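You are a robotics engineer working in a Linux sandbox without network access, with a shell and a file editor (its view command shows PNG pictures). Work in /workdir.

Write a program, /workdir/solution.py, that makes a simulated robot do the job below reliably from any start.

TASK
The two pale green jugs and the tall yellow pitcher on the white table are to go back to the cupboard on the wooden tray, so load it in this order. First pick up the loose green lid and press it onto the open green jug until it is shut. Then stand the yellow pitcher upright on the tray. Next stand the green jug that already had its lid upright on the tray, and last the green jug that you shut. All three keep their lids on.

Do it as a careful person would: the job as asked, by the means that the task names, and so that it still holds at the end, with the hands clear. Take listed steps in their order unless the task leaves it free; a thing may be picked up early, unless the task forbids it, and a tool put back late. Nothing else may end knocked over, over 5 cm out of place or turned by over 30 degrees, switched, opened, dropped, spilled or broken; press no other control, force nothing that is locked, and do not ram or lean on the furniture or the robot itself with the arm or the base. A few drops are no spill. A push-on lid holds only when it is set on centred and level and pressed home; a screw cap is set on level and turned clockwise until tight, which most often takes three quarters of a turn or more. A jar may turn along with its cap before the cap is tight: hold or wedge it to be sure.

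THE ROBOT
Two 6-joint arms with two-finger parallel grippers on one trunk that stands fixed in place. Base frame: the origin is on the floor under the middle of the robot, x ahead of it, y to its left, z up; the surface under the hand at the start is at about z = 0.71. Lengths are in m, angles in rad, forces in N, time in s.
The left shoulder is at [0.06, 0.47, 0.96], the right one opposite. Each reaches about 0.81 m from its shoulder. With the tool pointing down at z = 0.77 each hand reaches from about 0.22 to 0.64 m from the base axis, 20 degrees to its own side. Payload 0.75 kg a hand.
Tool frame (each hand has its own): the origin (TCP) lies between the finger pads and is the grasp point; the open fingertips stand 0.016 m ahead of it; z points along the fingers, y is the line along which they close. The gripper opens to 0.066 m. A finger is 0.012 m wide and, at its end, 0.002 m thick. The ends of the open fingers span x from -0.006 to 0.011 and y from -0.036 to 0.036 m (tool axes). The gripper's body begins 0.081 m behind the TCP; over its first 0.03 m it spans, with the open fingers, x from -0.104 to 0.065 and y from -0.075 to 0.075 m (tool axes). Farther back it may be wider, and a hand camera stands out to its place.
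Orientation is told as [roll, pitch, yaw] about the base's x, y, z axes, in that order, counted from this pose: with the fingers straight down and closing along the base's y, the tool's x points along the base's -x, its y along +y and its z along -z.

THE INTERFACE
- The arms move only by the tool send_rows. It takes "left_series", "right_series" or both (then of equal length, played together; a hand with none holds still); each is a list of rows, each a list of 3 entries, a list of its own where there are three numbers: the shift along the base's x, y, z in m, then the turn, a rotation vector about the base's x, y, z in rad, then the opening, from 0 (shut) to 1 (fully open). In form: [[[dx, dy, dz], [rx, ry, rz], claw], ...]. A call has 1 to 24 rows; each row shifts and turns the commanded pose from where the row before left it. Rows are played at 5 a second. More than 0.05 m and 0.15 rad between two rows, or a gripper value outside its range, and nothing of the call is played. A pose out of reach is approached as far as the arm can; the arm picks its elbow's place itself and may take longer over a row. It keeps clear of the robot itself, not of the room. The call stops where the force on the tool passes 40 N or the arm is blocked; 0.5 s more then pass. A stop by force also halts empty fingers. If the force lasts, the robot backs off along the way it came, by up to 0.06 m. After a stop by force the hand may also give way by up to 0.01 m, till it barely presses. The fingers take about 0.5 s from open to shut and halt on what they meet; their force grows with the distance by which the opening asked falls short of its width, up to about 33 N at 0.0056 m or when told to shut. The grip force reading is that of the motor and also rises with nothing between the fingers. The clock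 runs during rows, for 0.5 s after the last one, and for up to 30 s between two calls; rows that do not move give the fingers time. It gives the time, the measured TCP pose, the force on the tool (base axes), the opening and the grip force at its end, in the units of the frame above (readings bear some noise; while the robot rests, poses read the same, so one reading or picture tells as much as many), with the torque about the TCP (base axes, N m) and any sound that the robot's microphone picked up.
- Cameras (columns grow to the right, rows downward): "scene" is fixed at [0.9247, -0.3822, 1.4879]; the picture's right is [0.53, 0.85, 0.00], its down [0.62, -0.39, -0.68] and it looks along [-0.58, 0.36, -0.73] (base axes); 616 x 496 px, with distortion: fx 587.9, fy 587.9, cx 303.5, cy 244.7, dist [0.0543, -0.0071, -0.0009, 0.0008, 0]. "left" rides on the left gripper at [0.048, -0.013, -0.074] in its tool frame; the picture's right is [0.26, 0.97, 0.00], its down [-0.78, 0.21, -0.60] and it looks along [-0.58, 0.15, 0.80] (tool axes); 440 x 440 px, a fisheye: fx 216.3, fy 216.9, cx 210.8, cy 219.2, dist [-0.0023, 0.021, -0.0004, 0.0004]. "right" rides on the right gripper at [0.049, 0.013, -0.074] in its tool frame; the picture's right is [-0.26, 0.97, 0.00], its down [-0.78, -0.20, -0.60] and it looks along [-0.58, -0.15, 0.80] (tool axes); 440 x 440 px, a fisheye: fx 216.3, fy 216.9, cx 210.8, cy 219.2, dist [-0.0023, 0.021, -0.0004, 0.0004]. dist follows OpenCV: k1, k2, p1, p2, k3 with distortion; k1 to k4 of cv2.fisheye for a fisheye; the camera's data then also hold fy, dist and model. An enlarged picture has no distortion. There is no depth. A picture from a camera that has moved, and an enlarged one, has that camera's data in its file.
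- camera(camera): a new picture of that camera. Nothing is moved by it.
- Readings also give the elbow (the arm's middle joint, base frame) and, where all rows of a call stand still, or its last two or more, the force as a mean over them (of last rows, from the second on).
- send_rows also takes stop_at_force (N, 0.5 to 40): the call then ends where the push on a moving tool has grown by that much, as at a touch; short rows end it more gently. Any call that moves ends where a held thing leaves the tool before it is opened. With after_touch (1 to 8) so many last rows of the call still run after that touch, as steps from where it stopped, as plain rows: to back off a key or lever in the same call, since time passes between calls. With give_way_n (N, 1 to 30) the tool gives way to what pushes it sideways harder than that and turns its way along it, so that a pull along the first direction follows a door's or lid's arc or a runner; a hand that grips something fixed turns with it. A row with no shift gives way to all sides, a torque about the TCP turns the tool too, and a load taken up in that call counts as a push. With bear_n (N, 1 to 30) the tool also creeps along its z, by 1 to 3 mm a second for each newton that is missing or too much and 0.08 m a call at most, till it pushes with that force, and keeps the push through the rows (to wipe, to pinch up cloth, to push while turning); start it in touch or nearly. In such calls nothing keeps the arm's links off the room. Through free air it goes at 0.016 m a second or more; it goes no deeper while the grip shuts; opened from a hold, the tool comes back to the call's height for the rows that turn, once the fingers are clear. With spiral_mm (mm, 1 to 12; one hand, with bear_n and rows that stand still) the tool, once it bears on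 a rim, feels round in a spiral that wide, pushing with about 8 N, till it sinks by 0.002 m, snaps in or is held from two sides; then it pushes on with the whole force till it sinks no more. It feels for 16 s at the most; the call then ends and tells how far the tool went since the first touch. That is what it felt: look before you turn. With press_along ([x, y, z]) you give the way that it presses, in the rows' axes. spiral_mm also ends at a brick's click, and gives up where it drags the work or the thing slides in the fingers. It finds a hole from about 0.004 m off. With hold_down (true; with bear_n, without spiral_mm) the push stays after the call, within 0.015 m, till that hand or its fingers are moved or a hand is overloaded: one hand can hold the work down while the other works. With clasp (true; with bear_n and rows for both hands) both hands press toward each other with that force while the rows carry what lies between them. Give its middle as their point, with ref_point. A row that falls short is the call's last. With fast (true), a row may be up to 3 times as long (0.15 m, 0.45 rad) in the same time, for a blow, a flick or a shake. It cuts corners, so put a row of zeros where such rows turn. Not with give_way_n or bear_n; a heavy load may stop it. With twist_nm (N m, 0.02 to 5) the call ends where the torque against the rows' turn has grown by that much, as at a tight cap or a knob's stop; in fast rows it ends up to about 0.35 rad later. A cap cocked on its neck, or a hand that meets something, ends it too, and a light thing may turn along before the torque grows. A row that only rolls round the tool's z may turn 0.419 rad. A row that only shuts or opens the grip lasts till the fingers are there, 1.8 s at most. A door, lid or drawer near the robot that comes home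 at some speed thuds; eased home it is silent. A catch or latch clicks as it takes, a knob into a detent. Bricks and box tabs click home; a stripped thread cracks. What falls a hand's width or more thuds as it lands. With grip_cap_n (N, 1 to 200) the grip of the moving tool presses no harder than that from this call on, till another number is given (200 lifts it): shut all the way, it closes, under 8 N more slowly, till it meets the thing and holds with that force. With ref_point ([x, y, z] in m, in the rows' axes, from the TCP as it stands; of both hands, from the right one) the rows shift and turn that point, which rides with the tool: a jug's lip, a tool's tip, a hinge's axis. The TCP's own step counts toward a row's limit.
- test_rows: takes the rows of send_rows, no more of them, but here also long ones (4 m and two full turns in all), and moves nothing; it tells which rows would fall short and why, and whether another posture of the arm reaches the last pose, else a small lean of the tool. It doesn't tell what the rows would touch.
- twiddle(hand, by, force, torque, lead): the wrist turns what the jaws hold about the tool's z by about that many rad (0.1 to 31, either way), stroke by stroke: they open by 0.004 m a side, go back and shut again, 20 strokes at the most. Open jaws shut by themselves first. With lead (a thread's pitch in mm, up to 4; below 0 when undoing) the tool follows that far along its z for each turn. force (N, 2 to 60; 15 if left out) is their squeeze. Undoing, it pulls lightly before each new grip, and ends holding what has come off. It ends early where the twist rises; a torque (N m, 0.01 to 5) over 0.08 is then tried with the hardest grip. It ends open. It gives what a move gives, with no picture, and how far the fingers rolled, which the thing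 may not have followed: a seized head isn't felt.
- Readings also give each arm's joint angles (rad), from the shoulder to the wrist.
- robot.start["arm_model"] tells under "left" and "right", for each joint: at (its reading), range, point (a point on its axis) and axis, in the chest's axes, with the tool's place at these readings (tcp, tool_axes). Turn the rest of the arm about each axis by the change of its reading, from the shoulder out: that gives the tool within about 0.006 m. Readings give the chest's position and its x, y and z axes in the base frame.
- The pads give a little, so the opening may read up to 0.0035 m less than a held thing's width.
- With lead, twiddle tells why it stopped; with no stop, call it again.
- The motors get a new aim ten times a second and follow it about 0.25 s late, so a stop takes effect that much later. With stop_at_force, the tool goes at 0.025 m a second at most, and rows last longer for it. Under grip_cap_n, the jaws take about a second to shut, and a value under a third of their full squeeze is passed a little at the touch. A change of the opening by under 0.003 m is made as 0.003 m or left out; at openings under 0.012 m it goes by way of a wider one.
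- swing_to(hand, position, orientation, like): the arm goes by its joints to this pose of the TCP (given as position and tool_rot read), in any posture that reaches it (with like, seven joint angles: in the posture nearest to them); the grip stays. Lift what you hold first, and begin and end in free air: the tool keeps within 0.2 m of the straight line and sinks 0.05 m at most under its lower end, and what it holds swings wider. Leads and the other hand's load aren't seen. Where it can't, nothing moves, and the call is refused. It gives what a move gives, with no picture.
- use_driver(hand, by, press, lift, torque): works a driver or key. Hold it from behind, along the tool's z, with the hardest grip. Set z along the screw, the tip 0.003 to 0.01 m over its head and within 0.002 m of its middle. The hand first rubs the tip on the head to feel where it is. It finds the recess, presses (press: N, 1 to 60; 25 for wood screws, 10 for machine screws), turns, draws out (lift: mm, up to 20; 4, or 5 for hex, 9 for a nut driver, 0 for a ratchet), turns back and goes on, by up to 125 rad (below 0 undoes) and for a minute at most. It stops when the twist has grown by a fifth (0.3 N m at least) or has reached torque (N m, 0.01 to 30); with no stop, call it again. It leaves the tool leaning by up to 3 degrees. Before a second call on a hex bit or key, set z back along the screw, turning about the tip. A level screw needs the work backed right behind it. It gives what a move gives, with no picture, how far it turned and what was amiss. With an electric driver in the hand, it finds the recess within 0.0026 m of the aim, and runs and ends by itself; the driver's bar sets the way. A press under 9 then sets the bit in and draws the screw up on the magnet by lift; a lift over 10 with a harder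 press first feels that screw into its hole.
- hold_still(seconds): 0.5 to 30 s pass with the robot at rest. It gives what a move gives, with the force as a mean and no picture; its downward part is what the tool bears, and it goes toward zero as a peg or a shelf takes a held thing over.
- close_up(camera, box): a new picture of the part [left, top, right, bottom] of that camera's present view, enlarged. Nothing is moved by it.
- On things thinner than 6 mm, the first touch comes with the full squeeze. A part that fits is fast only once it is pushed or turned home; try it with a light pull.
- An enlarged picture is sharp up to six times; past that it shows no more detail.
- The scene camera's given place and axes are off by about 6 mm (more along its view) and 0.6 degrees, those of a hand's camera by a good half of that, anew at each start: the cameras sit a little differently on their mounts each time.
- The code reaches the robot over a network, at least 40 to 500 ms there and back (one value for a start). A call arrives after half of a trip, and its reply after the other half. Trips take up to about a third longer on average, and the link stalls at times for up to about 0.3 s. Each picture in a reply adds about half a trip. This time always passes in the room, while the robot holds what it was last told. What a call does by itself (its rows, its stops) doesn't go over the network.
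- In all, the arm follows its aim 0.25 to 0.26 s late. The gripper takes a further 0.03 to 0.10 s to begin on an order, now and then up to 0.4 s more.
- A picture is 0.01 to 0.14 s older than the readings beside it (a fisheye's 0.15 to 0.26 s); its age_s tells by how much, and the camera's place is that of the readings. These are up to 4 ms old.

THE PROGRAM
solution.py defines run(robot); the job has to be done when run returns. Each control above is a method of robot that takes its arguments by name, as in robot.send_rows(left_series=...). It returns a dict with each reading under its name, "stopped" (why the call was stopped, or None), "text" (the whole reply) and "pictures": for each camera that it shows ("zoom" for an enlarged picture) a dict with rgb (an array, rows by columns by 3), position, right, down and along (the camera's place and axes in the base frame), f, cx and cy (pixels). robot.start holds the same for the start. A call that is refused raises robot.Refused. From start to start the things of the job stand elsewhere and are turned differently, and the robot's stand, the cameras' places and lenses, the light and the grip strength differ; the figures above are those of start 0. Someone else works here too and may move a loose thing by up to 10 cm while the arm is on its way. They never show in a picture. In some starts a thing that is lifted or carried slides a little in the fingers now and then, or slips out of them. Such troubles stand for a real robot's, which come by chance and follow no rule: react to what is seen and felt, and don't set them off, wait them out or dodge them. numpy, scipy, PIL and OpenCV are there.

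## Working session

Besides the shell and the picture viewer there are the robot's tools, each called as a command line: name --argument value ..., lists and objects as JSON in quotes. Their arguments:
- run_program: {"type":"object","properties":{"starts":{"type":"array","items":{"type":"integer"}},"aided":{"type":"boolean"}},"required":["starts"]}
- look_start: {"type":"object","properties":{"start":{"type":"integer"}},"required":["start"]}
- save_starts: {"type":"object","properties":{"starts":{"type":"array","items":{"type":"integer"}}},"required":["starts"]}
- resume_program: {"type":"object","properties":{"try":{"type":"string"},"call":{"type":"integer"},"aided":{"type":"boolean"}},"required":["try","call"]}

Start 0 reads:
time: 0.0
left_position: [0.3372, 0.1093, 1.0295]
left_tool_rot: [0.012, 0.007, -0.002]
left_force: [-0.7, -0.9, 0.1]
left_moment: [0.06, 0.06, 0.04]
left_gripper_width: 0.0661
left_finger_force: 0.0
left_joint angles: [0.916, 0.346, 0.0, 1.201, -0.002, 1.607, 0.915]
left_elbow: [0.156, 0.3451, 1.222]
right_position: [0.3085, -0.1746, 1.076]
right_tool_rot: [-0.007, 0.004, 0.0]
right_force: [-0.1, -1.0, 0.0]
right_moment: [-0.01, -0.06, 0.02]
right_gripper_width: 0.0661
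right_finger_force: 0.0
right_joint angles: [0.873, 0.099, 0.0, 1.395, -0.002, 1.656, 0.871]
right_elbow: [0.117, -0.4019, 1.2531]
chest position: [0.0001, -0.0001, 0.96]
chest axes: [[1.0, -0.0002, 0.0], [0.0002, 1.0, 0.0], [0.0, 0.0, 1.0]]
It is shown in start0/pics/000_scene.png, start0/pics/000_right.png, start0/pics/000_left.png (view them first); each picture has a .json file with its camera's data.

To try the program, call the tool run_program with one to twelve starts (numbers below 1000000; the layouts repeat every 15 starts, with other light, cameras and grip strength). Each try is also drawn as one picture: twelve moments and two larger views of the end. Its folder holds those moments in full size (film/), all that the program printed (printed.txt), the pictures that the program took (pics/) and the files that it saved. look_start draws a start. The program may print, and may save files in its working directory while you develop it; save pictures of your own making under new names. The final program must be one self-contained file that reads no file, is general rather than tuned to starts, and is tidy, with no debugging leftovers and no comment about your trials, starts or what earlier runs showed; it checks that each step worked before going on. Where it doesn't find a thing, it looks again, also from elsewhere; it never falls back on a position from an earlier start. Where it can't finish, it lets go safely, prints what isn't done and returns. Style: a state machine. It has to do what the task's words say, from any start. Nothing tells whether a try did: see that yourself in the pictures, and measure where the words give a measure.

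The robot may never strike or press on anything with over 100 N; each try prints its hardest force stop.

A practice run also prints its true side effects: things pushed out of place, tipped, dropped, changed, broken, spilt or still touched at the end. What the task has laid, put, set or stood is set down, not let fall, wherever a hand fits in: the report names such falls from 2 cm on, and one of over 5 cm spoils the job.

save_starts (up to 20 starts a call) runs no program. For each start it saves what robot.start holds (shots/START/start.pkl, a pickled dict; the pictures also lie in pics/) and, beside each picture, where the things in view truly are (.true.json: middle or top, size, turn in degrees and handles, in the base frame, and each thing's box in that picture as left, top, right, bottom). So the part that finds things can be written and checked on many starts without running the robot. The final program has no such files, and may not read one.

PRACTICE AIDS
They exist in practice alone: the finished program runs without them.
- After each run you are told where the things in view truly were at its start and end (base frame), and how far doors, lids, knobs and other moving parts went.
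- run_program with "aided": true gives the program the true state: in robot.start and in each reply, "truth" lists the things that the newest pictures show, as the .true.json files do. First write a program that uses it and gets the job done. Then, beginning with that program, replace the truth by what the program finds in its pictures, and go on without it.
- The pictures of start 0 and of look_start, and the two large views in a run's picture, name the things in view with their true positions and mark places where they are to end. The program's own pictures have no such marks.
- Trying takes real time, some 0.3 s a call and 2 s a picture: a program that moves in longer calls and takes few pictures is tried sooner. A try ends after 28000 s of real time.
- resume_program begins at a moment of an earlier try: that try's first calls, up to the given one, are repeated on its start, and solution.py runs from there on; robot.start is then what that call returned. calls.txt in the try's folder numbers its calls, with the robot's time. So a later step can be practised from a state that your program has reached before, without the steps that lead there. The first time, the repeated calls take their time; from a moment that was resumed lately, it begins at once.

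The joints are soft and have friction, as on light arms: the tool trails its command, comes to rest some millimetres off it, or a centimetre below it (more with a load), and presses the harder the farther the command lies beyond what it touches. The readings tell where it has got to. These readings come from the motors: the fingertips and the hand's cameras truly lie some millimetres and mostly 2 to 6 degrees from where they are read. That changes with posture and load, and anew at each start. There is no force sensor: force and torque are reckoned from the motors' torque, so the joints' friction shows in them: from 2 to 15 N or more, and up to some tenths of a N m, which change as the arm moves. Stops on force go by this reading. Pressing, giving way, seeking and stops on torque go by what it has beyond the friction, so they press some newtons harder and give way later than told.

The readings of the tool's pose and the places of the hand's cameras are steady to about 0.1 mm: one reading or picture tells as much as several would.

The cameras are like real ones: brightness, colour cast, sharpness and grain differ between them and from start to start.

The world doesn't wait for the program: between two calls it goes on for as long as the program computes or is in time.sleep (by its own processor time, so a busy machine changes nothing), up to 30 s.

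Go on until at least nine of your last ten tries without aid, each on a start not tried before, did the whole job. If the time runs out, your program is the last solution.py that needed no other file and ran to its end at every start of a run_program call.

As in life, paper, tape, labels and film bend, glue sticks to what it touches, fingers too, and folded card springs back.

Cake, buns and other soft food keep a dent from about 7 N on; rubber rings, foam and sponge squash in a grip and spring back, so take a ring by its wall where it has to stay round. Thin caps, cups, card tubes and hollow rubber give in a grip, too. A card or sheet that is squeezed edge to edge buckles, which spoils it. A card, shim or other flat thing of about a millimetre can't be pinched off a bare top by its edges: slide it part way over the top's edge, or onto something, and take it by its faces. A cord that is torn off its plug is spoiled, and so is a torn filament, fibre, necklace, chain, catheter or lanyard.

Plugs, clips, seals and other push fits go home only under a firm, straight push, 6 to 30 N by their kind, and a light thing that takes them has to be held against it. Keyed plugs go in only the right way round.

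```bash
cd /workdir; ls -laR . | head -50; cat start0/pics/*.json; nproc; free -g; python3 -V; pip list 2>/dev/null | head -50
```

```text
.:
total 16
drwxr-xr-x  4 agent agent 4096 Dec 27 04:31 .
drwxr-xr-x 22 root  root  4096 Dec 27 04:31 ..
drwxr-xr-x  2 agent agent 4096 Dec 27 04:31 pics
drwxr-xr-x  3 agent agent 4096 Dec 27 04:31 start0

./pics:
total 8
drwxr-xr-x 2 agent agent 4096 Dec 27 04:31 .
drwxr-xr-x 4 agent agent 4096 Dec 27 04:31 ..

./start0:
total 12
drwxr-xr-x 3 agent agent 4096 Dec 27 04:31 .
drwxr-xr-x 4 agent agent 4096 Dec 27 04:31 ..
drwxr-xr-x 2 agent agent 4096 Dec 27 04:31 pics

./start0/pics:
total 900
drwxr-xr-x 2 agent agent   4096 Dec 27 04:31 .
drwxr-xr-x 3 agent agent   4096 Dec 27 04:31 ..
-rw-r--r-- 1 agent agent    270 Jan  1  1970 000_left.json
-rw-r--r-- 1 agent agent 288714 Jan  1  1970 000_left.png
-rw-r--r-- 1 agent agent    274 Jan  1  1970 000_right.json
-rw-r--r-- 1 agent agent 260967 Jan  1  1970 000_right.png
-rw-r--r-- 1 agent agent    276 Jan  1  1970 000_scene.json
-rw-r--r-- 1 agent agent 344884 Jan  1  1970 000_scene.png
{"position": [0.2891, 0.0958, 1.1032], "right": [-0.254, 0.9671, 0.013], "down": [0.7801, 0.197, 0.5937], "along": [0.5716, 0.161, -0.8046], "f": 216.3, "cx": 210.8, "cy": 219.2, "fy": 216.9, "dist": [-0.0023, 0.021, -0.0004, 0.0004], "model": "fisheye", "age_s": 0.173}{"position": [0.2595, -0.1603, 1.1506], "right": [0.257, 0.9664, -0.0083], "down": [0.7773, -0.2016, 0.596], "along": [0.5743, -0.1596, -0.803], "f": 216.3, "cx": 210.8, "cy": 219.2, "fy": 216.9, "dist": [-0.0023, 0.021, -0.0004, 0.0004], "model": "fisheye", "age_s": 0.245}{"position": [0.9247, -0.3822, 1.4879], "right": [0.525, 0.8511, 0.0], "down": [0.6243, -0.3851, -0.6796], "along": [-0.5784, 0.3568, -0.7336], "f": 587.9, "cx": 303.5,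 "cy": 244.7, "fy": 587.9, "dist": [0.0543, -0.0071, -0.0009, 0.0008, 0], "model": "radial", "age_s": 0.104}2
               total        used        free      shared  buff/cache   available
Mem:               3           0           3           0           0           3
Swap:              0           0           0
Python 3.13.15
```

View /workdir/start0/pics/000_scene.png

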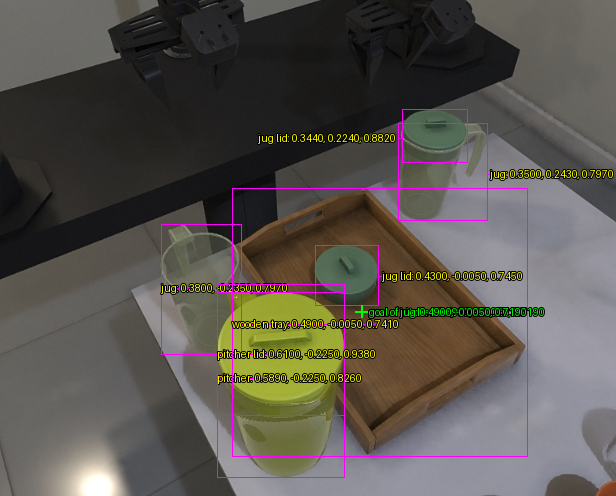

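View /workdir/start0/pics/000_right.png

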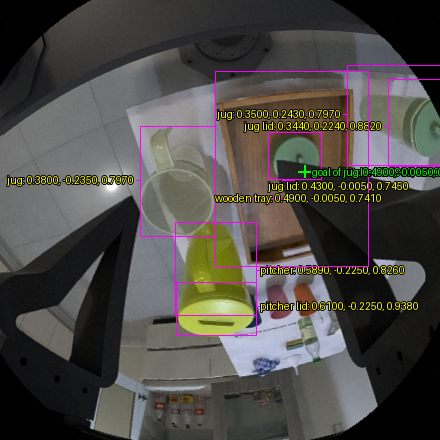

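View /workdir/start0/pics/000_left.png

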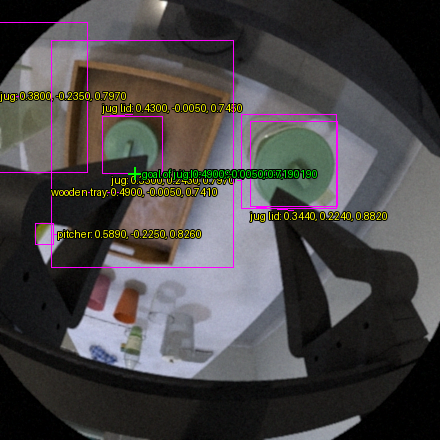

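save_starts --starts '[0,1,2,3,4,5,6,7,8,9,10,11,12,13,14]'

```text
shots/0: start.pkl, pics/000_scene.true.json, pics/000_right.true.json, pics/000_left.true.json
shots/1: start.pkl, pics/000_scene.true.json, pics/000_right.true.json, pics/000_left.true.json
shots/2: start.pkl, pics/000_scene.true.json, pics/000_right.true.json, pics/000_left.true.json
shots/3: start.pkl, pics/000_scene.true.json, pics/000_right.true.json, pics/000_left.true.json
shots/4: start.pkl, pics/000_scene.true.json, pics/000_right.true.json, pics/000_left.true.json
shots/5: start.pkl, pics/000_scene.true.json, pics/000_right.true.json, pics/000_left.true.json
shots/6: start.pkl, pics/000_scene.true.json, pics/000_right.true.json, pics/000_left.true.json
shots/7: start.pkl, pics/000_scene.true.json, pics/000_right.true.json, pics/000_left.true.json
shots/8: start.pkl, pics/000_scene.true.json, pics/000_right.true.json, pics/000_left.true.json
shots/9: start.pkl, pics/000_scene.true.json, pics/000_right.true.json, pics/000_left.true.json
shots/10: start.pkl, pics/000_scene.true.json, pics/000_right.true.json, pics/000_left.true.json
shots/11: start.pkl, pics/000_scene.true.json, pics/000_right.true.json, pics/000_left.true.json
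shots/12: start.pkl, pics/000_scene.true.json, pics/000_right.true.json, pics/000_left.true.json
shots/13: start.pkl, pics/000_scene.true.json, pics/000_right.true.json, pics/000_left.true.json
shots/14: start.pkl, pics/000_scene.true.json, pics/000_right.true.json, pics/000_left.true.json
```

```bash
cd /workdir; python3 -c "
import numpy, scipy, cv2, PIL
print(numpy.__version__, scipy.__version__, cv2.__version__, PIL.__version__)
import importlib
for m in ['matplotlib','sklearn','torch','skimage','numba','mujoco']:
    try:
        importlib.import_module(m); print(m,'ok')
    except Exception as e: print(m,'no')
"; which gcc g++
```

```text
2.3.5 1.16.1 4.12.0 12.3.0
matplotlib no
sklearn no
torch no
skimage no
numba no
mujoco okwhich: no gcc in (/usr/local/sbin:/usr/local/bin:/usr/sbin:/usr/bin:/sbin:/bin)
which: no g++ in (/usr/local/sbin:/usr/local/bin:/usr/sbin:/usr/bin:/sbin:/bin)
```

```bash
cd /workdir; ls shots/0 shots/0/pics; cat shots/0/pics/000_scene.true.json; echo; python3 -c "
import pickle, pprint
d=pickle.load(open('shots/0/start.pkl','rb'))
for k,v in d.items():
    if k=='pictures':
        for c,p in v.items():
            print(c,{a:(b if a!='rgb' else b.shape) for a,b in p.items()})
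    else: print(k); pprint.pprint(v,width=200)
"
```

```text
shots/0:
pics
start.pkl

shots/0/pics:
000_left.json
000_left.png
000_left.true.json
000_right.json
000_right.png
000_right.true.json
000_scene.json
000_scene.png
000_scene.true.json
{"time_s": 0.0, "things": [{"name": "jug", "centre": [0.38, -0.235, 0.797], "size": [0.106, 0.155, 0.173], "yaw": -90.0, "tilt": 0, "foot_top_z": [0.71, 0.883], "handles": [[0.308, -0.235, 0.821]], "box": [161, 224, 241, 354]}, {"name": "pitcher", "centre": [0.589, -0.225, 0.826], "size": [0.138, 0.193, 0.232], "yaw": -90.0, "tilt": 0, "foot_top_z": [0.71, 0.942], "handles": [[0.5, -0.225, 0.867]], "box": [217, 284, 344, 477]}, {"name": "tray", "top": [0.49, -0.005, 0.719], "size": [0.368, 0.248], "yaw": 0.0}, {"name": "jug", "centre": [0.35, 0.243, 0.797], "size": [0.106, 0.155, 0.173], "yaw": 164.0, "tilt": 0, "foot_top_z": [0.71, 0.883], "handles": [[0.37, 0.312, 0.821]], "box": [398, 123, 487, 220]}, {"name": "jug lid", "centre": [0.344, 0.224, 0.882], "size": [0.105, 0.105, 0.052], "yaw": 164.0, "tilt": 0, "foot_top_z": [0.857, 0.908], "handles": [[0.344, 0.224, 0.902]], "box": [402, 109, 467, 162]}, {"name": "jug lid", "centre": [0.43, -0.005, 0.745], "size": [0.105, 0.105, 0.052], "yaw": -90.0, "tilt": 0, "foot_top_z": [0.719, 0.771], "handles": [[0.43, -0.005, 0.764]], "box": [315, 245, 378, 305]}, {"name": "pitcher lid", "centre": [0.61, -0.225, 0.938], "size": [0.138, 0.138, 0.05], "yaw": -90.0, "tilt": 0, "foot_top_z": [0.913, 0.963], "box": [217, 292, 344, 415]}, {"name": "wooden tray", "centre": [0.49, -0.005, 0.741], "size": [0.4, 0.28, 0.062], "yaw": 0.0, "tilt": 0, "foot_top_z": [0.71, 0.772], "handles": [[0.295, -0.005, 0.766], [0.684, -0.005, 0.766]], "box": [232, 188, 527, 456]}]}
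stopped
None
text
('time: 0.0\n'
 'left_position: [0.3372, 0.1093, 1.0295]\n'
 'left_tool_rot: [0.012, 0.007, -0.002]\n'
 'left_force: [-0.7, -0.9, 0.1]\n'
 'left_moment: [0.06, 0.06, 0.04]\n'
 'left_gripper_width: 0.0661\n'
 'left_finger_force: 0.0\n'
 'left_joint angles: [0.916, 0.346, 0.0, 1.201, -0.002, 1.607, 0.915]\n'
 'left_elbow: [0.156, 0.3451, 1.222]\n'
 'right_position: [0.3085, -0.1746, 1.076]\n'
 'right_tool_rot: [-0.007, 0.004, 0.0]\n'
 'right_force: [-0.1, -1.0, 0.0]\n'
 'right_moment: [-0.01, -0.06, 0.02]\n'
 'right_gripper_width: 0.0661\n'
 'right_finger_force: 0.0\n'
 'right_joint angles: [0.873, 0.099, 0.0, 1.395, -0.002, 1.656, 0.871]\n'
 'right_elbow: [0.117, -0.4019, 1.2531]\n'
 'chest position: [0.0001, -0.0001, 0.96]\n'
 'chest axes: [[1.0, -0.0002, 0.0], [0.0002, 1.0, 0.0], [0.0, 0.0, 1.0]]')
time
0.0
left_position
[0.3372, 0.1093, 1.0295]
left_tool_rot
[0.012, 0.007, -0.002]
left_force
[-0.7, -0.9, 0.1]
left_moment
[0.06, 0.06, 0.04]
left_gripper_width
0.0661
left_finger_force
0.0
left_joint angles
[0.916, 0.346, 0.0, 1.201, -0.002, 1.607, 0.915]
left_elbow
[0.156, 0.3451, 1.222]
right_position
[0.3085, -0.1746, 1.076]
right_tool_rot
[-0.007, 0.004, 0.0]
right_force
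[-0.1, -1.0, 0.0]
right_moment
[-0.01, -0.06, 0.02]
right_gripper_width
0.0661
right_finger_force
0.0
right_joint angles
[0.873, 0.099, 0.0, 1.395, -0.002, 1.656, 0.871]
right_elbow
[0.117, -0.4019, 1.2531]
chest position
[0.0001, -0.0001, 0.96]
chest axes
[[1.0, -0.0002, 0.0], [0.0002, 1.0, 0.0], [0.0, 0.0, 1.0]]
scene {'position': array([ 0.9247, -0.3822,  1.4879]), 'right': array([0.525 , 0.8511, 0.    ]), 'down': array([ 0.6243, -0.3851, -0.6796]), 'along': array([-0.5784,  0.3568, -0.7336]), 'f': 587.9, 'cx': 303.5, 'cy': 244.7, 'fy': 587.9, 'dist': array([ 0.0543, -0.0071, -0.0009,  0.0008,  0.    ]), 'model': 'radial', 'age_s': 0.104, 'rgb': (496, 616, 3)}
right {'position': array([ 0.2595, -0.1603,  1.1506]), 'right': array([ 0.257 ,  0.9664, -0.0083]), 'down': array([ 0.7773, -0.2016,  0.596 ]), 'along': array([ 0.5743, -0.1596, -0.803 ]), 'f': 216.3, 'cx': 210.8, 'cy': 219.2, 'fy': 216.9, 'dist': array([-0.0023,  0.021 , -0.0004,  0.0004]), 'model': 'fisheye', 'age_s': 0.245, 'rgb': (440, 440, 3)}
left {'position': array([0.2891, 0.0958, 1.1032]), 'right': array([-0.254 ,  0.9671,  0.013 ]), 'down': array([0.7801, 0.197 , 0.5937]), 'along': array([ 0.5716,  0.161 , -0.8046]), 'f': 216.3, 'cx': 210.8, 'cy': 219.2, 'fy': 216.9, 'dist': array([-0.0023,  0.021 , -0.0004,  0.0004]), 'model': 'fisheye', 'age_s': 0.173, 'rgb': (440, 440, 3)}
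arm_model
{'left': {'at': [0.9163, 0.34558, 0.0, 1.20166, -0.00105, 1.60832, 0.91455],
          'axis': [[0.0, 0.0, -1.0], [0.7933, 0.6088, 0.0], [0.0, 0.0, 0.0], [0.7933, 0.6088, 0.0], [-0.6086, 0.7931, -0.0236], [0.7933, 0.6088, 0.001], [0.0077, -0.0116, 0.9999]],
          'point': [[0.06, 0.47, -0.048], [0.06, 0.47, 0.0], [0.06, 0.47, 0.0], [0.156, 0.3449, 0.2621], [0.2777, 0.1863, 0.2668], [0.3386, 0.107, 0.2692], [0.3378, 0.1082, 0.1644]],
          'range': [[-3.05433, 3.05433], [-1.81514, 1.22173], [0.0, 0.0], [0.03491, 3.10669], [-3.05433, 3.05433], [-1.8326, 2.19911], [-3.05433, 3.05433]],
          'slides': [False, False, False, False, False, False, False],
          'tcp': [0.3371, 0.1093, 0.0694],
          'tool_axes': [[-1.0, 0.0008, 0.0069], [0.0009, 0.9999, 0.0116], [-0.0069, 0.0116, -0.9999]]},
 'right': {'at': [0.87301, 0.09861, 0.0, 1.39434, -0.00192, 1.65719, 0.87162],
           'axis': [[0.0, 0.0, 1.0], [-0.7663, 0.6425, 0.0], [0.0, 0.0, 0.0], [-0.7663, 0.6425, 0.0], [0.6405, 0.764, 0.0778], [-0.7662, 0.6426, -0.0019], [-0.004, -0.0078, -1.0]],
           'point': [[0.06, -0.47, -0.0481], [0.06, -0.47, 0.0], [0.06, -0.47, 0.0], [0.1171, -0.4019, 0.2927], [0.2452, -0.2491, 0.3082], [0.3092, -0.1728, 0.316], [0.3088, -0.1736, 0.2113]],
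           'range': [[-3.05433, 3.05433], [-1.81514, 1.22173], [0.0, 0.0], [0.03491, 3.10669], [-3.05433, 3.05433], [-1.8326, 2.19911], [-3.05433, 3.05433]],
           'slides': [False, False, False, False, False, False, False],
           'tcp': [0.3085, -0.1743, 0.1163],
           'tool_axes': [[-1.0, -0.0005, 0.0032], [-0.0005, 1.0, -0.0077], [-0.0032, -0.0077, -1.0]]}}
```

```bash
cd /workdir; mkdir -p tmp; python3 -c "
from PIL import Image, ImageDraw
for part,(a,b) in enumerate([(0,6),(6,12),(12,15)]):
    W=Image.new('RGB',(616*3,496*((b-a+2)//3)))
    for i,s in enumerate(range(a,b)):
        im=Image.open(f'shots/{s}/pics/000_scene.png').convert('RGB'); ImageDraw.Draw(im).text((5,5),str(s),fill='red')
        W.paste(im,(616*(i%3),496*(i//3)))
    W.save(f'tmp/m{part}.png')
"
```

```text
(no output)
```

View /workdir/tmp/m0.png

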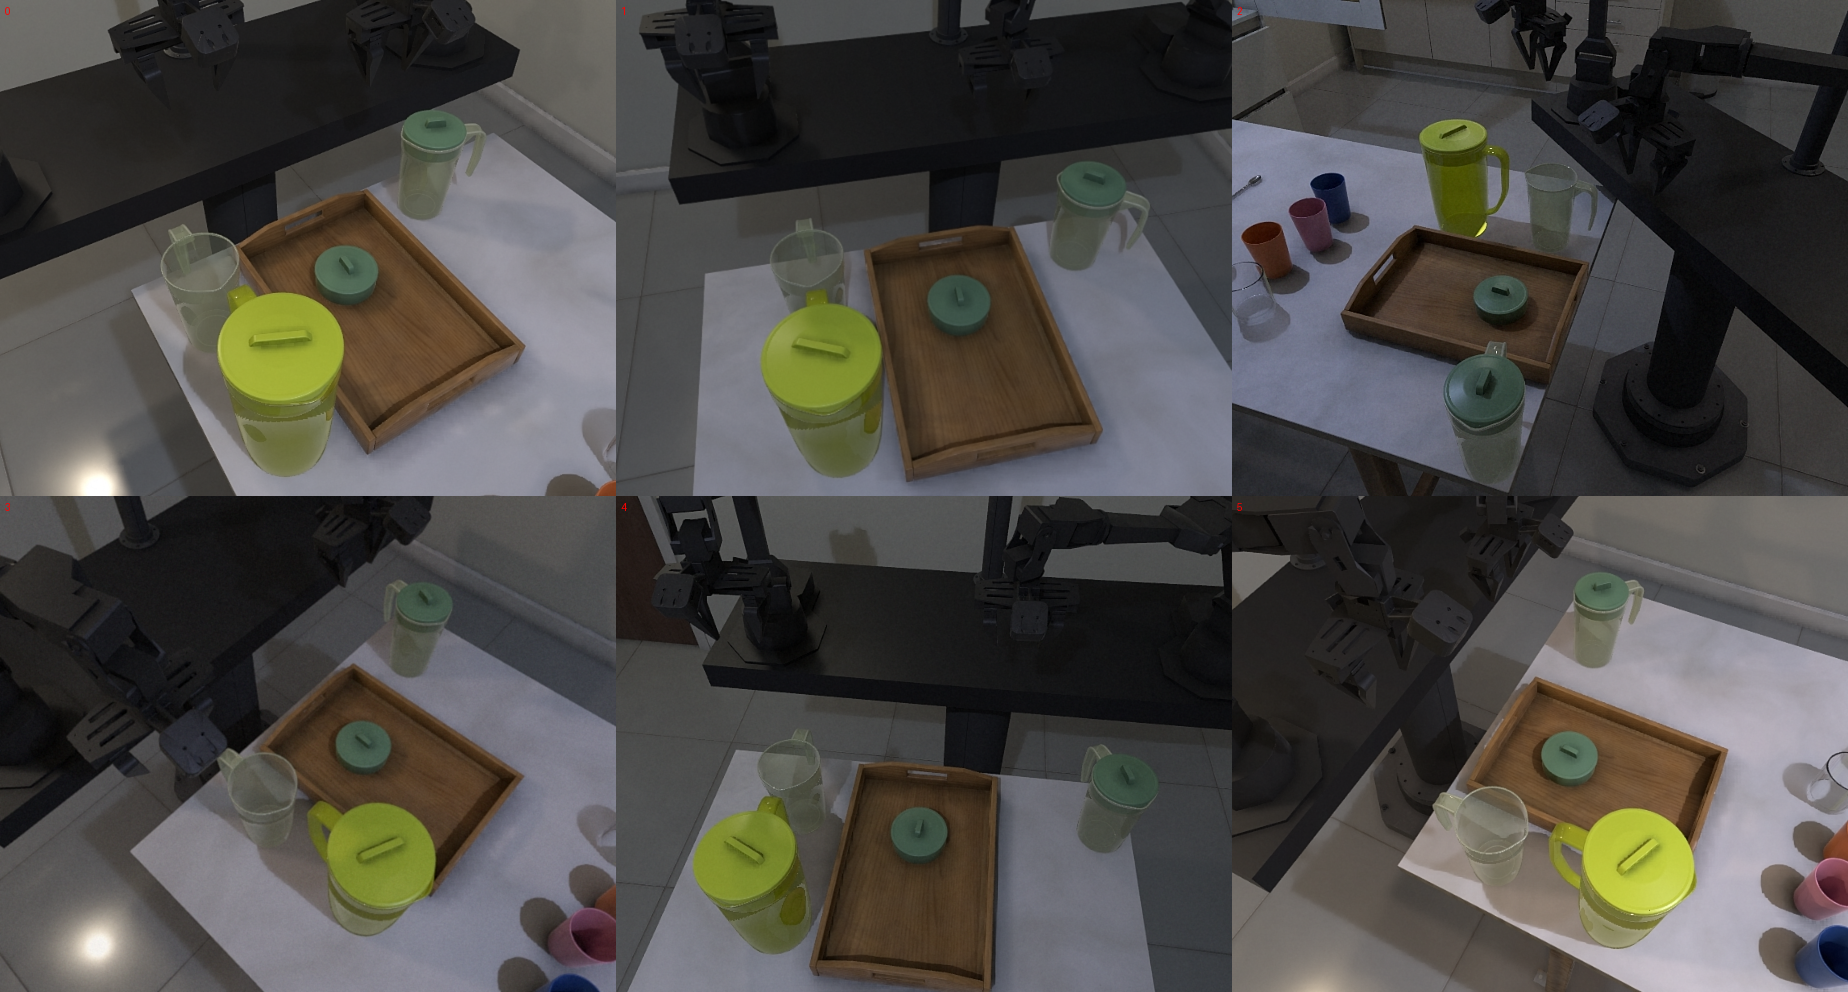

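View /workdir/tmp/m1.png

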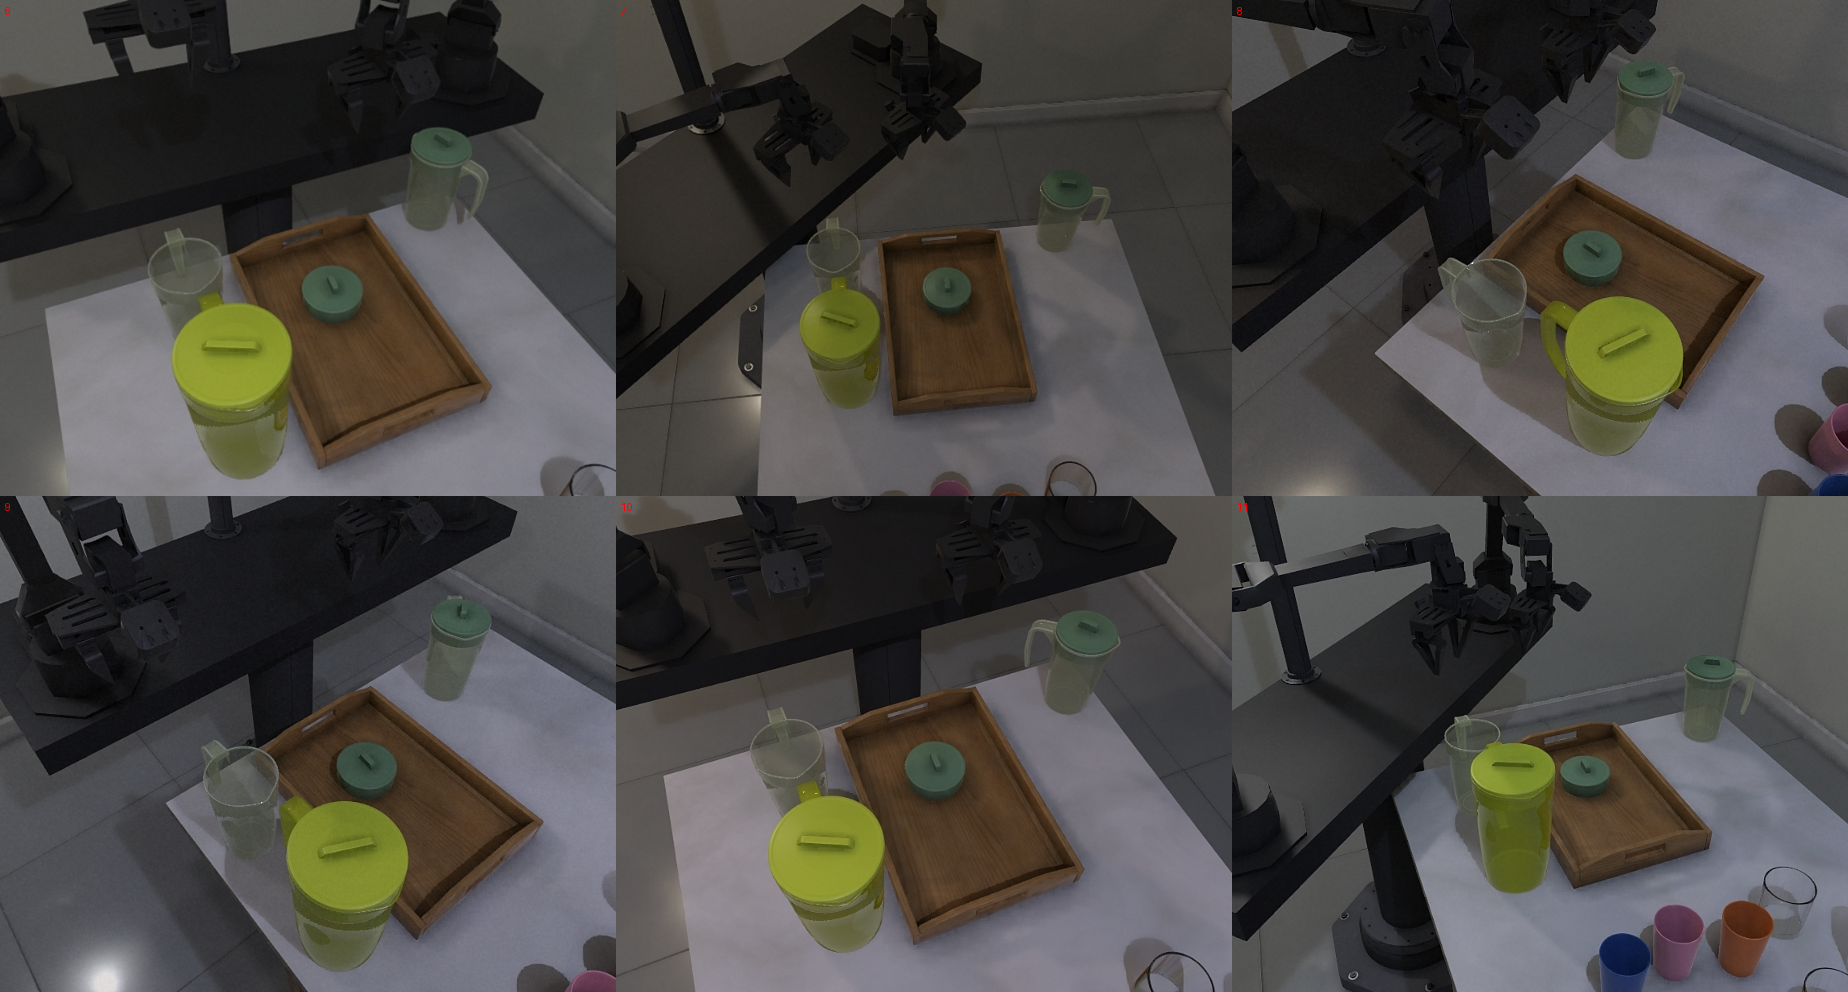

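View /workdir/tmp/m2.png

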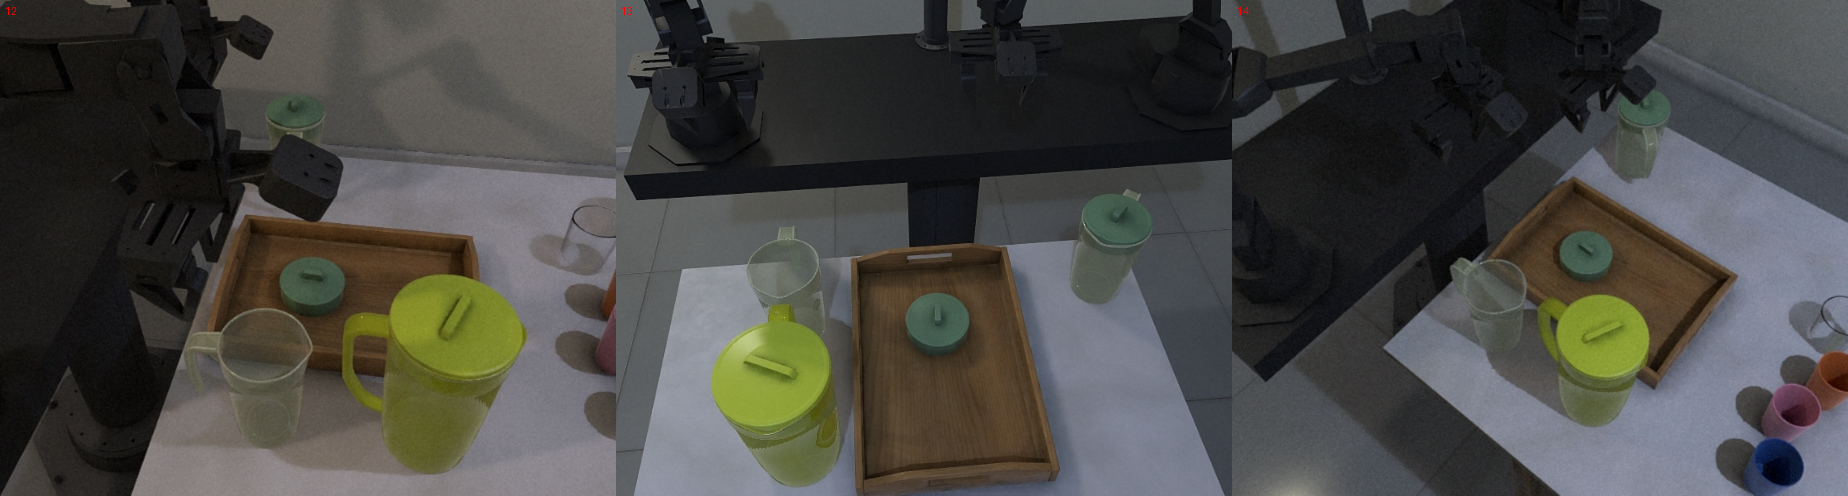

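```bash
cd /workdir; python3 -c "
import json,pickle
for s in range(15):
    T={}
    for c in ['scene','left','right']:
        for t in json.load(open(f'shots/{s}/pics/000_{c}.true.json'))['things']:
            T[(t['name'],tuple(t.get('centre',t.get('top'))))]=t
    d=pickle.load(open(f'shots/{s}/start.pkl','rb'))
    print('---',s,d['pictures']['scene']['position'],d['left_position'],d['right_position'],d['chest position'])
    for k in sorted(T):
        t=T[k]
        if k[0] in('tray',):continue
        print('  ',k[0],k[1],t['yaw'],t.get('handles',[''])[0],t.get('foot_top_z'), t['size'] if s<2 else '')
"
```

```text
--- 0 [ 0.9247 -0.3822  1.4879] [0.3372, 0.1093, 1.0295] [0.3085, -0.1746, 1.076] [0.0001, -0.0001, 0.96]
   jug (0.35, 0.243, 0.797) 164.0 [0.37, 0.312, 0.821] [0.71, 0.883] [0.106, 0.155, 0.173]
   jug (0.38, -0.235, 0.797) -90.0 [0.308, -0.235, 0.821] [0.71, 0.883] [0.106, 0.155, 0.173]
   jug lid (0.344, 0.224, 0.882) 164.0 [0.344, 0.224, 0.902] [0.857, 0.908] [0.105, 0.105, 0.052]
   jug lid (0.43, -0.005, 0.745) -90.0 [0.43, -0.005, 0.764] [0.719, 0.771] [0.105, 0.105, 0.052]
   pitcher (0.589, -0.225, 0.826) -90.0 [0.5, -0.225, 0.867] [0.71, 0.942] [0.138, 0.193, 0.232]
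   pitcher lid (0.61, -0.225, 0.938) -90.0  [0.913, 0.963] [0.138, 0.138, 0.05]
   wooden tray (0.49, -0.005, 0.741) 0.0 [0.295, -0.005, 0.766] [0.71, 0.772] [0.4, 0.28, 0.062]
--- 1 [ 1.0348 -0.3161  1.5423] [0.288, -0.0272, 0.9859] [0.3401, -0.4342, 1.0989] [0.0001, -0.0001, 0.9599]
   jug (0.402, 0.113, 0.797) 146.0 [0.442, 0.174, 0.821] [0.71, 0.883] [0.106, 0.155, 0.173]
   jug (0.431, -0.374, 0.797) -90.0 [0.358, -0.374, 0.821] [0.71, 0.883] [0.106, 0.155, 0.173]
   jug lid (0.391, 0.097, 0.882) 146.0 [0.391, 0.097, 0.902] [0.857, 0.908] [0.105, 0.105, 0.052]
   jug lid (0.48, -0.144, 0.745) -90.0 [0.48, -0.144, 0.764] [0.719, 0.771] [0.105, 0.105, 0.052]
   pitcher (0.639, -0.364, 0.826) -90.0 [0.55, -0.364, 0.867] [0.71, 0.942] [0.138, 0.193, 0.232]
   pitcher lid (0.66, -0.364, 0.938) -90.0  [0.913, 0.963] [0.138, 0.138, 0.05]
   wooden tray (0.54, -0.144, 0.741) 0.0 [0.345, -0.144, 0.766] [0.71, 0.772] [0.4, 0.28, 0.062]
--- 2 [0.7902 0.6572 1.4677] [0.337, 0.1073, 1.0253] [0.3476, -0.2331, 1.0831] [-0.0, 0.0001, 0.9602]
   jug (0.338, -0.14, 0.797) -135.0 [0.287, -0.089, 0.821] [0.71, 0.883] 
   jug (0.661, 0.242, 0.797) -34.0 [0.621, 0.182, 0.821] [0.71, 0.883] 
   jug lid (0.536, -0.013, 0.745) -135.0 [0.536, -0.013, 0.764] [0.719, 0.771] 
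   jug lid (0.672, 0.258, 0.882) -34.0 [0.672, 0.258, 0.902] [0.857, 0.908] 
   pitcher (0.493, -0.281, 0.826) -135.0 [0.43, -0.218, 0.867] [0.71, 0.942] 
   pitcher lid (0.508, -0.295, 0.938) -135.0  [0.913, 0.963] 
   wooden tray (0.578, -0.055, 0.741) -45.0 [0.441, 0.082, 0.766] [0.71, 0.772] 
--- 3 [ 0.7337 -0.4993  1.5749] [0.3491, 0.0613, 1.0348] [0.4195, -0.3769, 1.0776] [-0.0, -0.0002, 0.9601]
   jug (0.391, 0.214, 0.797) -105.0 [0.321, 0.232, 0.821] [0.71, 0.883] 
   jug (0.43, -0.272, 0.797) -90.0 [0.358, -0.272, 0.821] [0.71, 0.883] 
   jug lid (0.41, 0.209, 0.882) -105.0 [0.41, 0.209, 0.902] [0.857, 0.908] 
   jug lid (0.48, -0.042, 0.745) -90.0 [0.48, -0.042, 0.764] [0.719, 0.771] 
   pitcher (0.639, -0.262, 0.826) -90.0 [0.55, -0.262, 0.867] [0.71, 0.942] 
   pitcher lid (0.66, -0.262, 0.938) -90.0  [0.913, 0.963] 
   wooden tray (0.54, -0.042, 0.741) 0.0 [0.345, -0.042, 0.766] [0.71, 0.772] 
--- 4 [ 1.0052 -0.0336  1.6293] [0.2882, 0.0318, 1.0559] [0.3907, -0.3872, 1.1097] [-0.0001, -0.0001, 0.9598]
   jug (0.402, 0.233, 0.797) -67.0 [0.335, 0.205, 0.821] [0.71, 0.883] 
   jug (0.431, -0.328, 0.797) -90.0 [0.358, -0.328, 0.821] [0.71, 0.883] 
   jug lid (0.42, 0.241, 0.882) -67.0 [0.42, 0.241, 0.902] [0.857, 0.908] 
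   jug lid (0.48, -0.098, 0.745) -90.0 [0.48, -0.098, 0.764] [0.719, 0.771] 
   pitcher (0.639, -0.318, 0.826) -90.0 [0.55, -0.318, 0.867] [0.71, 0.942] 
   pitcher lid (0.66, -0.318, 0.938) -90.0  [0.913, 0.963] 
   wooden tray (0.54, -0.098, 0.741) 0.0 [0.345, -0.098, 0.766] [0.71, 0.772] 
--- 5 [ 0.6517 -0.6594  1.5791] [0.2871, -0.0392, 0.9855] [0.3206, -0.3737, 1.109] [0.0002, -0.0001, 0.96]
   jug (0.422, 0.142, 0.797) 143.0 [0.466, 0.2, 0.821] [0.71, 0.883] 
   jug (0.43, -0.39, 0.797) -90.0 [0.358, -0.39, 0.821] [0.71, 0.883] 
   jug lid (0.41, 0.127, 0.882) 143.0 [0.41, 0.127, 0.902] [0.857, 0.908] 
   jug lid (0.48, -0.16, 0.745) -90.0 [0.48, -0.16, 0.764] [0.719, 0.771] 
   pitcher (0.639, -0.38, 0.826) -90.0 [0.55, -0.38, 0.867] [0.71, 0.942] 
   pitcher lid (0.66, -0.38, 0.938) -90.0  [0.913, 0.963] 
   wooden tray (0.54, -0.16, 0.741) 0.0 [0.345, -0.16, 0.766] [0.71, 0.772] 
--- 6 [ 0.9706 -0.2918  1.5081] [0.3439, 0.0845, 1.0204] [0.2895, -0.2044, 1.1102] [-0.0, 0.0, 0.9601]
   jug (0.322, 0.268, 0.797) 114.0 [0.388, 0.297, 0.821] [0.71, 0.883] 
   jug (0.38, -0.237, 0.797) -90.0 [0.308, -0.237, 0.821] [0.71, 0.883] 
   jug lid (0.304, 0.26, 0.882) 114.0 [0.304, 0.26, 0.902] [0.857, 0.908] 
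   jug lid (0.43, -0.007, 0.745) -90.0 [0.43, -0.007, 0.764] [0.719, 0.771] 
   pitcher (0.589, -0.227, 0.826) -90.0 [0.5, -0.227, 0.867] [0.71, 0.942] 
   pitcher lid (0.61, -0.227, 0.938) -90.0  [0.913, 0.963] 
   wooden tray (0.49, -0.007, 0.741) 0.0 [0.295, -0.007, 0.766] [0.71, 0.772] 
--- 7 [ 0.9406 -0.6274  1.9409] [0.3279, 0.1341, 0.9888] [0.2656, -0.1164, 1.0792] [-0.0, -0.0002, 0.9597]
   jug (0.302, -0.095, 0.797) -135.0 [0.25, -0.044, 0.821] [0.71, 0.883] 
   jug (0.611, 0.333, 0.797) 129.0 [0.667, 0.378, 0.821] [0.71, 0.883] 
   jug lid (0.499, 0.033, 0.745) -135.0 [0.499, 0.033, 0.764] [0.719, 0.771] 
   jug lid (0.596, 0.32, 0.882) 129.0 [0.596, 0.32, 0.902] [0.857, 0.908] 
   pitcher (0.456, -0.235, 0.826) -135.0 [0.393, -0.173, 0.867] [0.71, 0.942] 
   pitcher lid (0.471, -0.25, 0.938) -135.0  [0.913, 0.963] 
   wooden tray (0.542, -0.01, 0.741) -45.0 [0.404, 0.128, 0.766] [0.71, 0.772] 
--- 8 [ 0.7625 -0.6178  1.5313] [0.3537, 0.0178, 0.9866] [0.3947, -0.3158, 1.0637] [-0.0001, -0.0001, 0.9599]
   jug (0.374, 0.235, 0.797) 159.0 [0.4, 0.303, 0.821] [0.71, 0.883] 
   jug (0.431, -0.334, 0.797) -90.0 [0.358, -0.334, 0.821] [0.71, 0.883] 
   jug lid (0.367, 0.217, 0.882) 159.0 [0.367, 0.217, 0.902] [0.857, 0.908] 
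   jug lid (0.48, -0.104, 0.745) -90.0 [0.48, -0.104, 0.764] [0.719, 0.771] 
   pitcher (0.639, -0.324, 0.826) -90.0 [0.55, -0.324, 0.867] [0.71, 0.942] 
   pitcher lid (0.66, -0.324, 0.938) -90.0  [0.913, 0.963] 
   wooden tray (0.54, -0.104, 0.741) 0.0 [0.345, -0.104, 0.766] [0.71, 0.772] 
--- 9 [ 0.8706 -0.622   1.5136] [0.2892, -0.0202, 0.9866] [0.3293, -0.4534, 1.0414] [0.0, 0.0, 0.96]
   jug (0.393, 0.135, 0.797) -132.0 [0.339, 0.184, 0.821] [0.71, 0.883] 
   jug (0.431, -0.394, 0.797) -90.0 [0.358, -0.394, 0.821] [0.71, 0.883] 
   jug lid (0.407, 0.122, 0.882) -132.0 [0.407, 0.122, 0.902] [0.857, 0.908] 
   jug lid (0.48, -0.164, 0.745) -90.0 [0.48, -0.164, 0.764] [0.719, 0.771] 
   pitcher (0.639, -0.384, 0.826) -90.0 [0.55, -0.384, 0.867] [0.71, 0.942] 
   pitcher lid (0.66, -0.384, 0.938) -90.0  [0.913, 0.963] 
   wooden tray (0.54, -0.164, 0.741) 0.0 [0.345, -0.164, 0.766] [0.71, 0.772] 
--- 10 [ 0.9823 -0.3068  1.5766] [0.3497, 0.0549, 0.9875] [0.3359, -0.2495, 1.046] [-0.0003, -0.0001, 0.96]
   jug (0.386, 0.224, 0.797) -46.0 [0.334, 0.174, 0.821] [0.71, 0.883] 
   jug (0.43, -0.303, 0.797) -90.0 [0.358, -0.303, 0.821] [0.71, 0.883] 
   jug lid (0.4, 0.238, 0.882) -46.0 [0.4, 0.238, 0.902] [0.857, 0.908] 
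   jug lid (0.48, -0.073, 0.745) -90.0 [0.48, -0.073, 0.764] [0.719, 0.771] 
   pitcher (0.639, -0.293, 0.826) -90.0 [0.55, -0.293, 0.867] [0.71, 0.942] 
   pitcher lid (0.66, -0.293, 0.938) -90.0  [0.913, 0.963] 
   wooden tray (0.54, -0.073, 0.741) 0.0 [0.345, -0.073, 0.766] [0.71, 0.772] 
--- 11 [ 0.8552 -1.0329  1.6061] [0.3409, 0.0943, 0.9884] [0.3088, -0.1738, 1.0747] [-0.0, -0.0001, 0.9599]
   jug (0.296, -0.101, 0.797) -135.0 [0.245, -0.049, 0.821] [0.71, 0.883] 
   jug (0.692, 0.332, 0.797) 111.0 [0.76, 0.358, 0.821] [0.71, 0.883] 
   jug lid (0.494, 0.027, 0.745) -135.0 [0.494, 0.027, 0.764] [0.719, 0.771] 
   jug lid (0.674, 0.325, 0.882) 111.0 [0.674, 0.325, 0.902] [0.857, 0.908] 
   pitcher (0.45, -0.241, 0.826) -135.0 [0.387, -0.178, 0.867] [0.71, 0.942] 
   pitcher lid (0.465, -0.256, 0.938) -135.0  [0.913, 0.963] 
   wooden tray (0.536, -0.016, 0.741) -45.0 [0.398, 0.122, 0.766] [0.71, 0.772] 
--- 12 [ 0.5478 -0.7504  1.4463] [0.2896, -0.0062, 0.9874] [0.424, -0.4244, 1.0859] [0.0, 0.0001, 0.9599]
   jug (0.414, 0.158, 0.797) 8.0 [0.423, 0.086, 0.821] [0.71, 0.883] 
   jug (0.431, -0.333, 0.797) -90.0 [0.358, -0.333, 0.821] [0.71, 0.883] 
   jug lid (0.411, 0.177, 0.882) 8.0 [0.411, 0.177, 0.902] [0.857, 0.908] 
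   jug lid (0.48, -0.103, 0.745) -90.0 [0.48, -0.103, 0.764] [0.719, 0.771] 
   pitcher (0.639, -0.323, 0.826) -90.0 [0.55, -0.323, 0.867] [0.71, 0.942] 
   pitcher lid (0.66, -0.323, 0.938) -90.0  [0.913, 0.963] 
   wooden tray (0.54, -0.103, 0.741) 0.0 [0.345, -0.103, 0.766] [0.71, 0.772] 
--- 13 [ 1.0247 -0.1354  1.5926] [0.2876, 0.04, 1.0371] [0.3622, -0.3493, 1.0803] [0.0001, 0.0001, 0.9601]
   jug (0.393, 0.232, 0.797) -127.0 [0.336, 0.275, 0.821] [0.71, 0.883] 
   jug (0.431, -0.298, 0.797) -90.0 [0.358, -0.298, 0.821] [0.71, 0.883] 
   jug lid (0.409, 0.22, 0.882) -127.0 [0.409, 0.22, 0.902] [0.857, 0.908] 
   jug lid (0.48, -0.068, 0.745) -90.0 [0.48, -0.068, 0.764] [0.719, 0.771] 
   pitcher (0.639, -0.288, 0.826) -90.0 [0.55, -0.288, 0.867] [0.71, 0.942] 
   pitcher lid (0.66, -0.288, 0.938) -90.0  [0.913, 0.963] 
   wooden tray (0.54, -0.068, 0.741) 0.0 [0.345, -0.068, 0.766] [0.71, 0.772] 
--- 14 [ 0.8254 -0.6757  1.8462] [0.3448, 0.0816, 0.9882] [0.2935, -0.1983, 1.1042] [0.0002, 0.0001, 0.9599]
   jug (0.369, 0.238, 0.797) 46.0 [0.421, 0.188, 0.821] [0.71, 0.883] 
   jug (0.381, -0.261, 0.797) -90.0 [0.308, -0.261, 0.821] [0.71, 0.883] 
   jug lid (0.355, 0.252, 0.882) 46.0 [0.355, 0.252, 0.902] [0.857, 0.908] 
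   jug lid (0.43, -0.031, 0.745) -90.0 [0.43, -0.031, 0.764] [0.719, 0.771] 
   pitcher (0.589, -0.251, 0.826) -90.0 [0.5, -0.251, 0.867] [0.71, 0.942] 
   pitcher lid (0.61, -0.251, 0.938) -90.0  [0.913, 0.963] 
   wooden tray (0.49, -0.031, 0.741) 0.0 [0.295, -0.031, 0.766] [0.71, 0.772] 
```

```bash
cd /workdir; cat > solution.py <<'EOF'
import pickle, numpy as np
def run(robot):
    out=[]
    print(type(robot.start['truth']), robot.start['truth'])
    for t in robot.start['truth']:
        if 'box' not in t: continue
        b=t['box']
        if t['name'] in('jug','pitcher'):
            pass
    r=robot.camera(camera='scene')
    print(r.keys()); print(r['text'])
    for t in r['truth']:
        if 'box' not in t: continue
        l,tp,rr,b=t['box']
        c=((l+rr)/2,(tp+b)/2); h=max(rr-l,b-tp)/2*1.15
        box=[int(max(0,c[0]-h)),int(max(0,c[1]-h)),int(min(616,c[0]+h)),int(min(496,c[1]+h))]
        z=robot.close_up(camera='scene',box=box)
        print(t['name'],box,z['time'],{k:(v if k!='rgb' else v.shape) for k,v in z['pictures']['zoom'].items()})
        out.append((t,box,z['pictures']['zoom']))
    print(z['text'])
    pickle.dump((r,out),open('zooms.pkl','wb'))
EOF
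```

```text
(no output)
```

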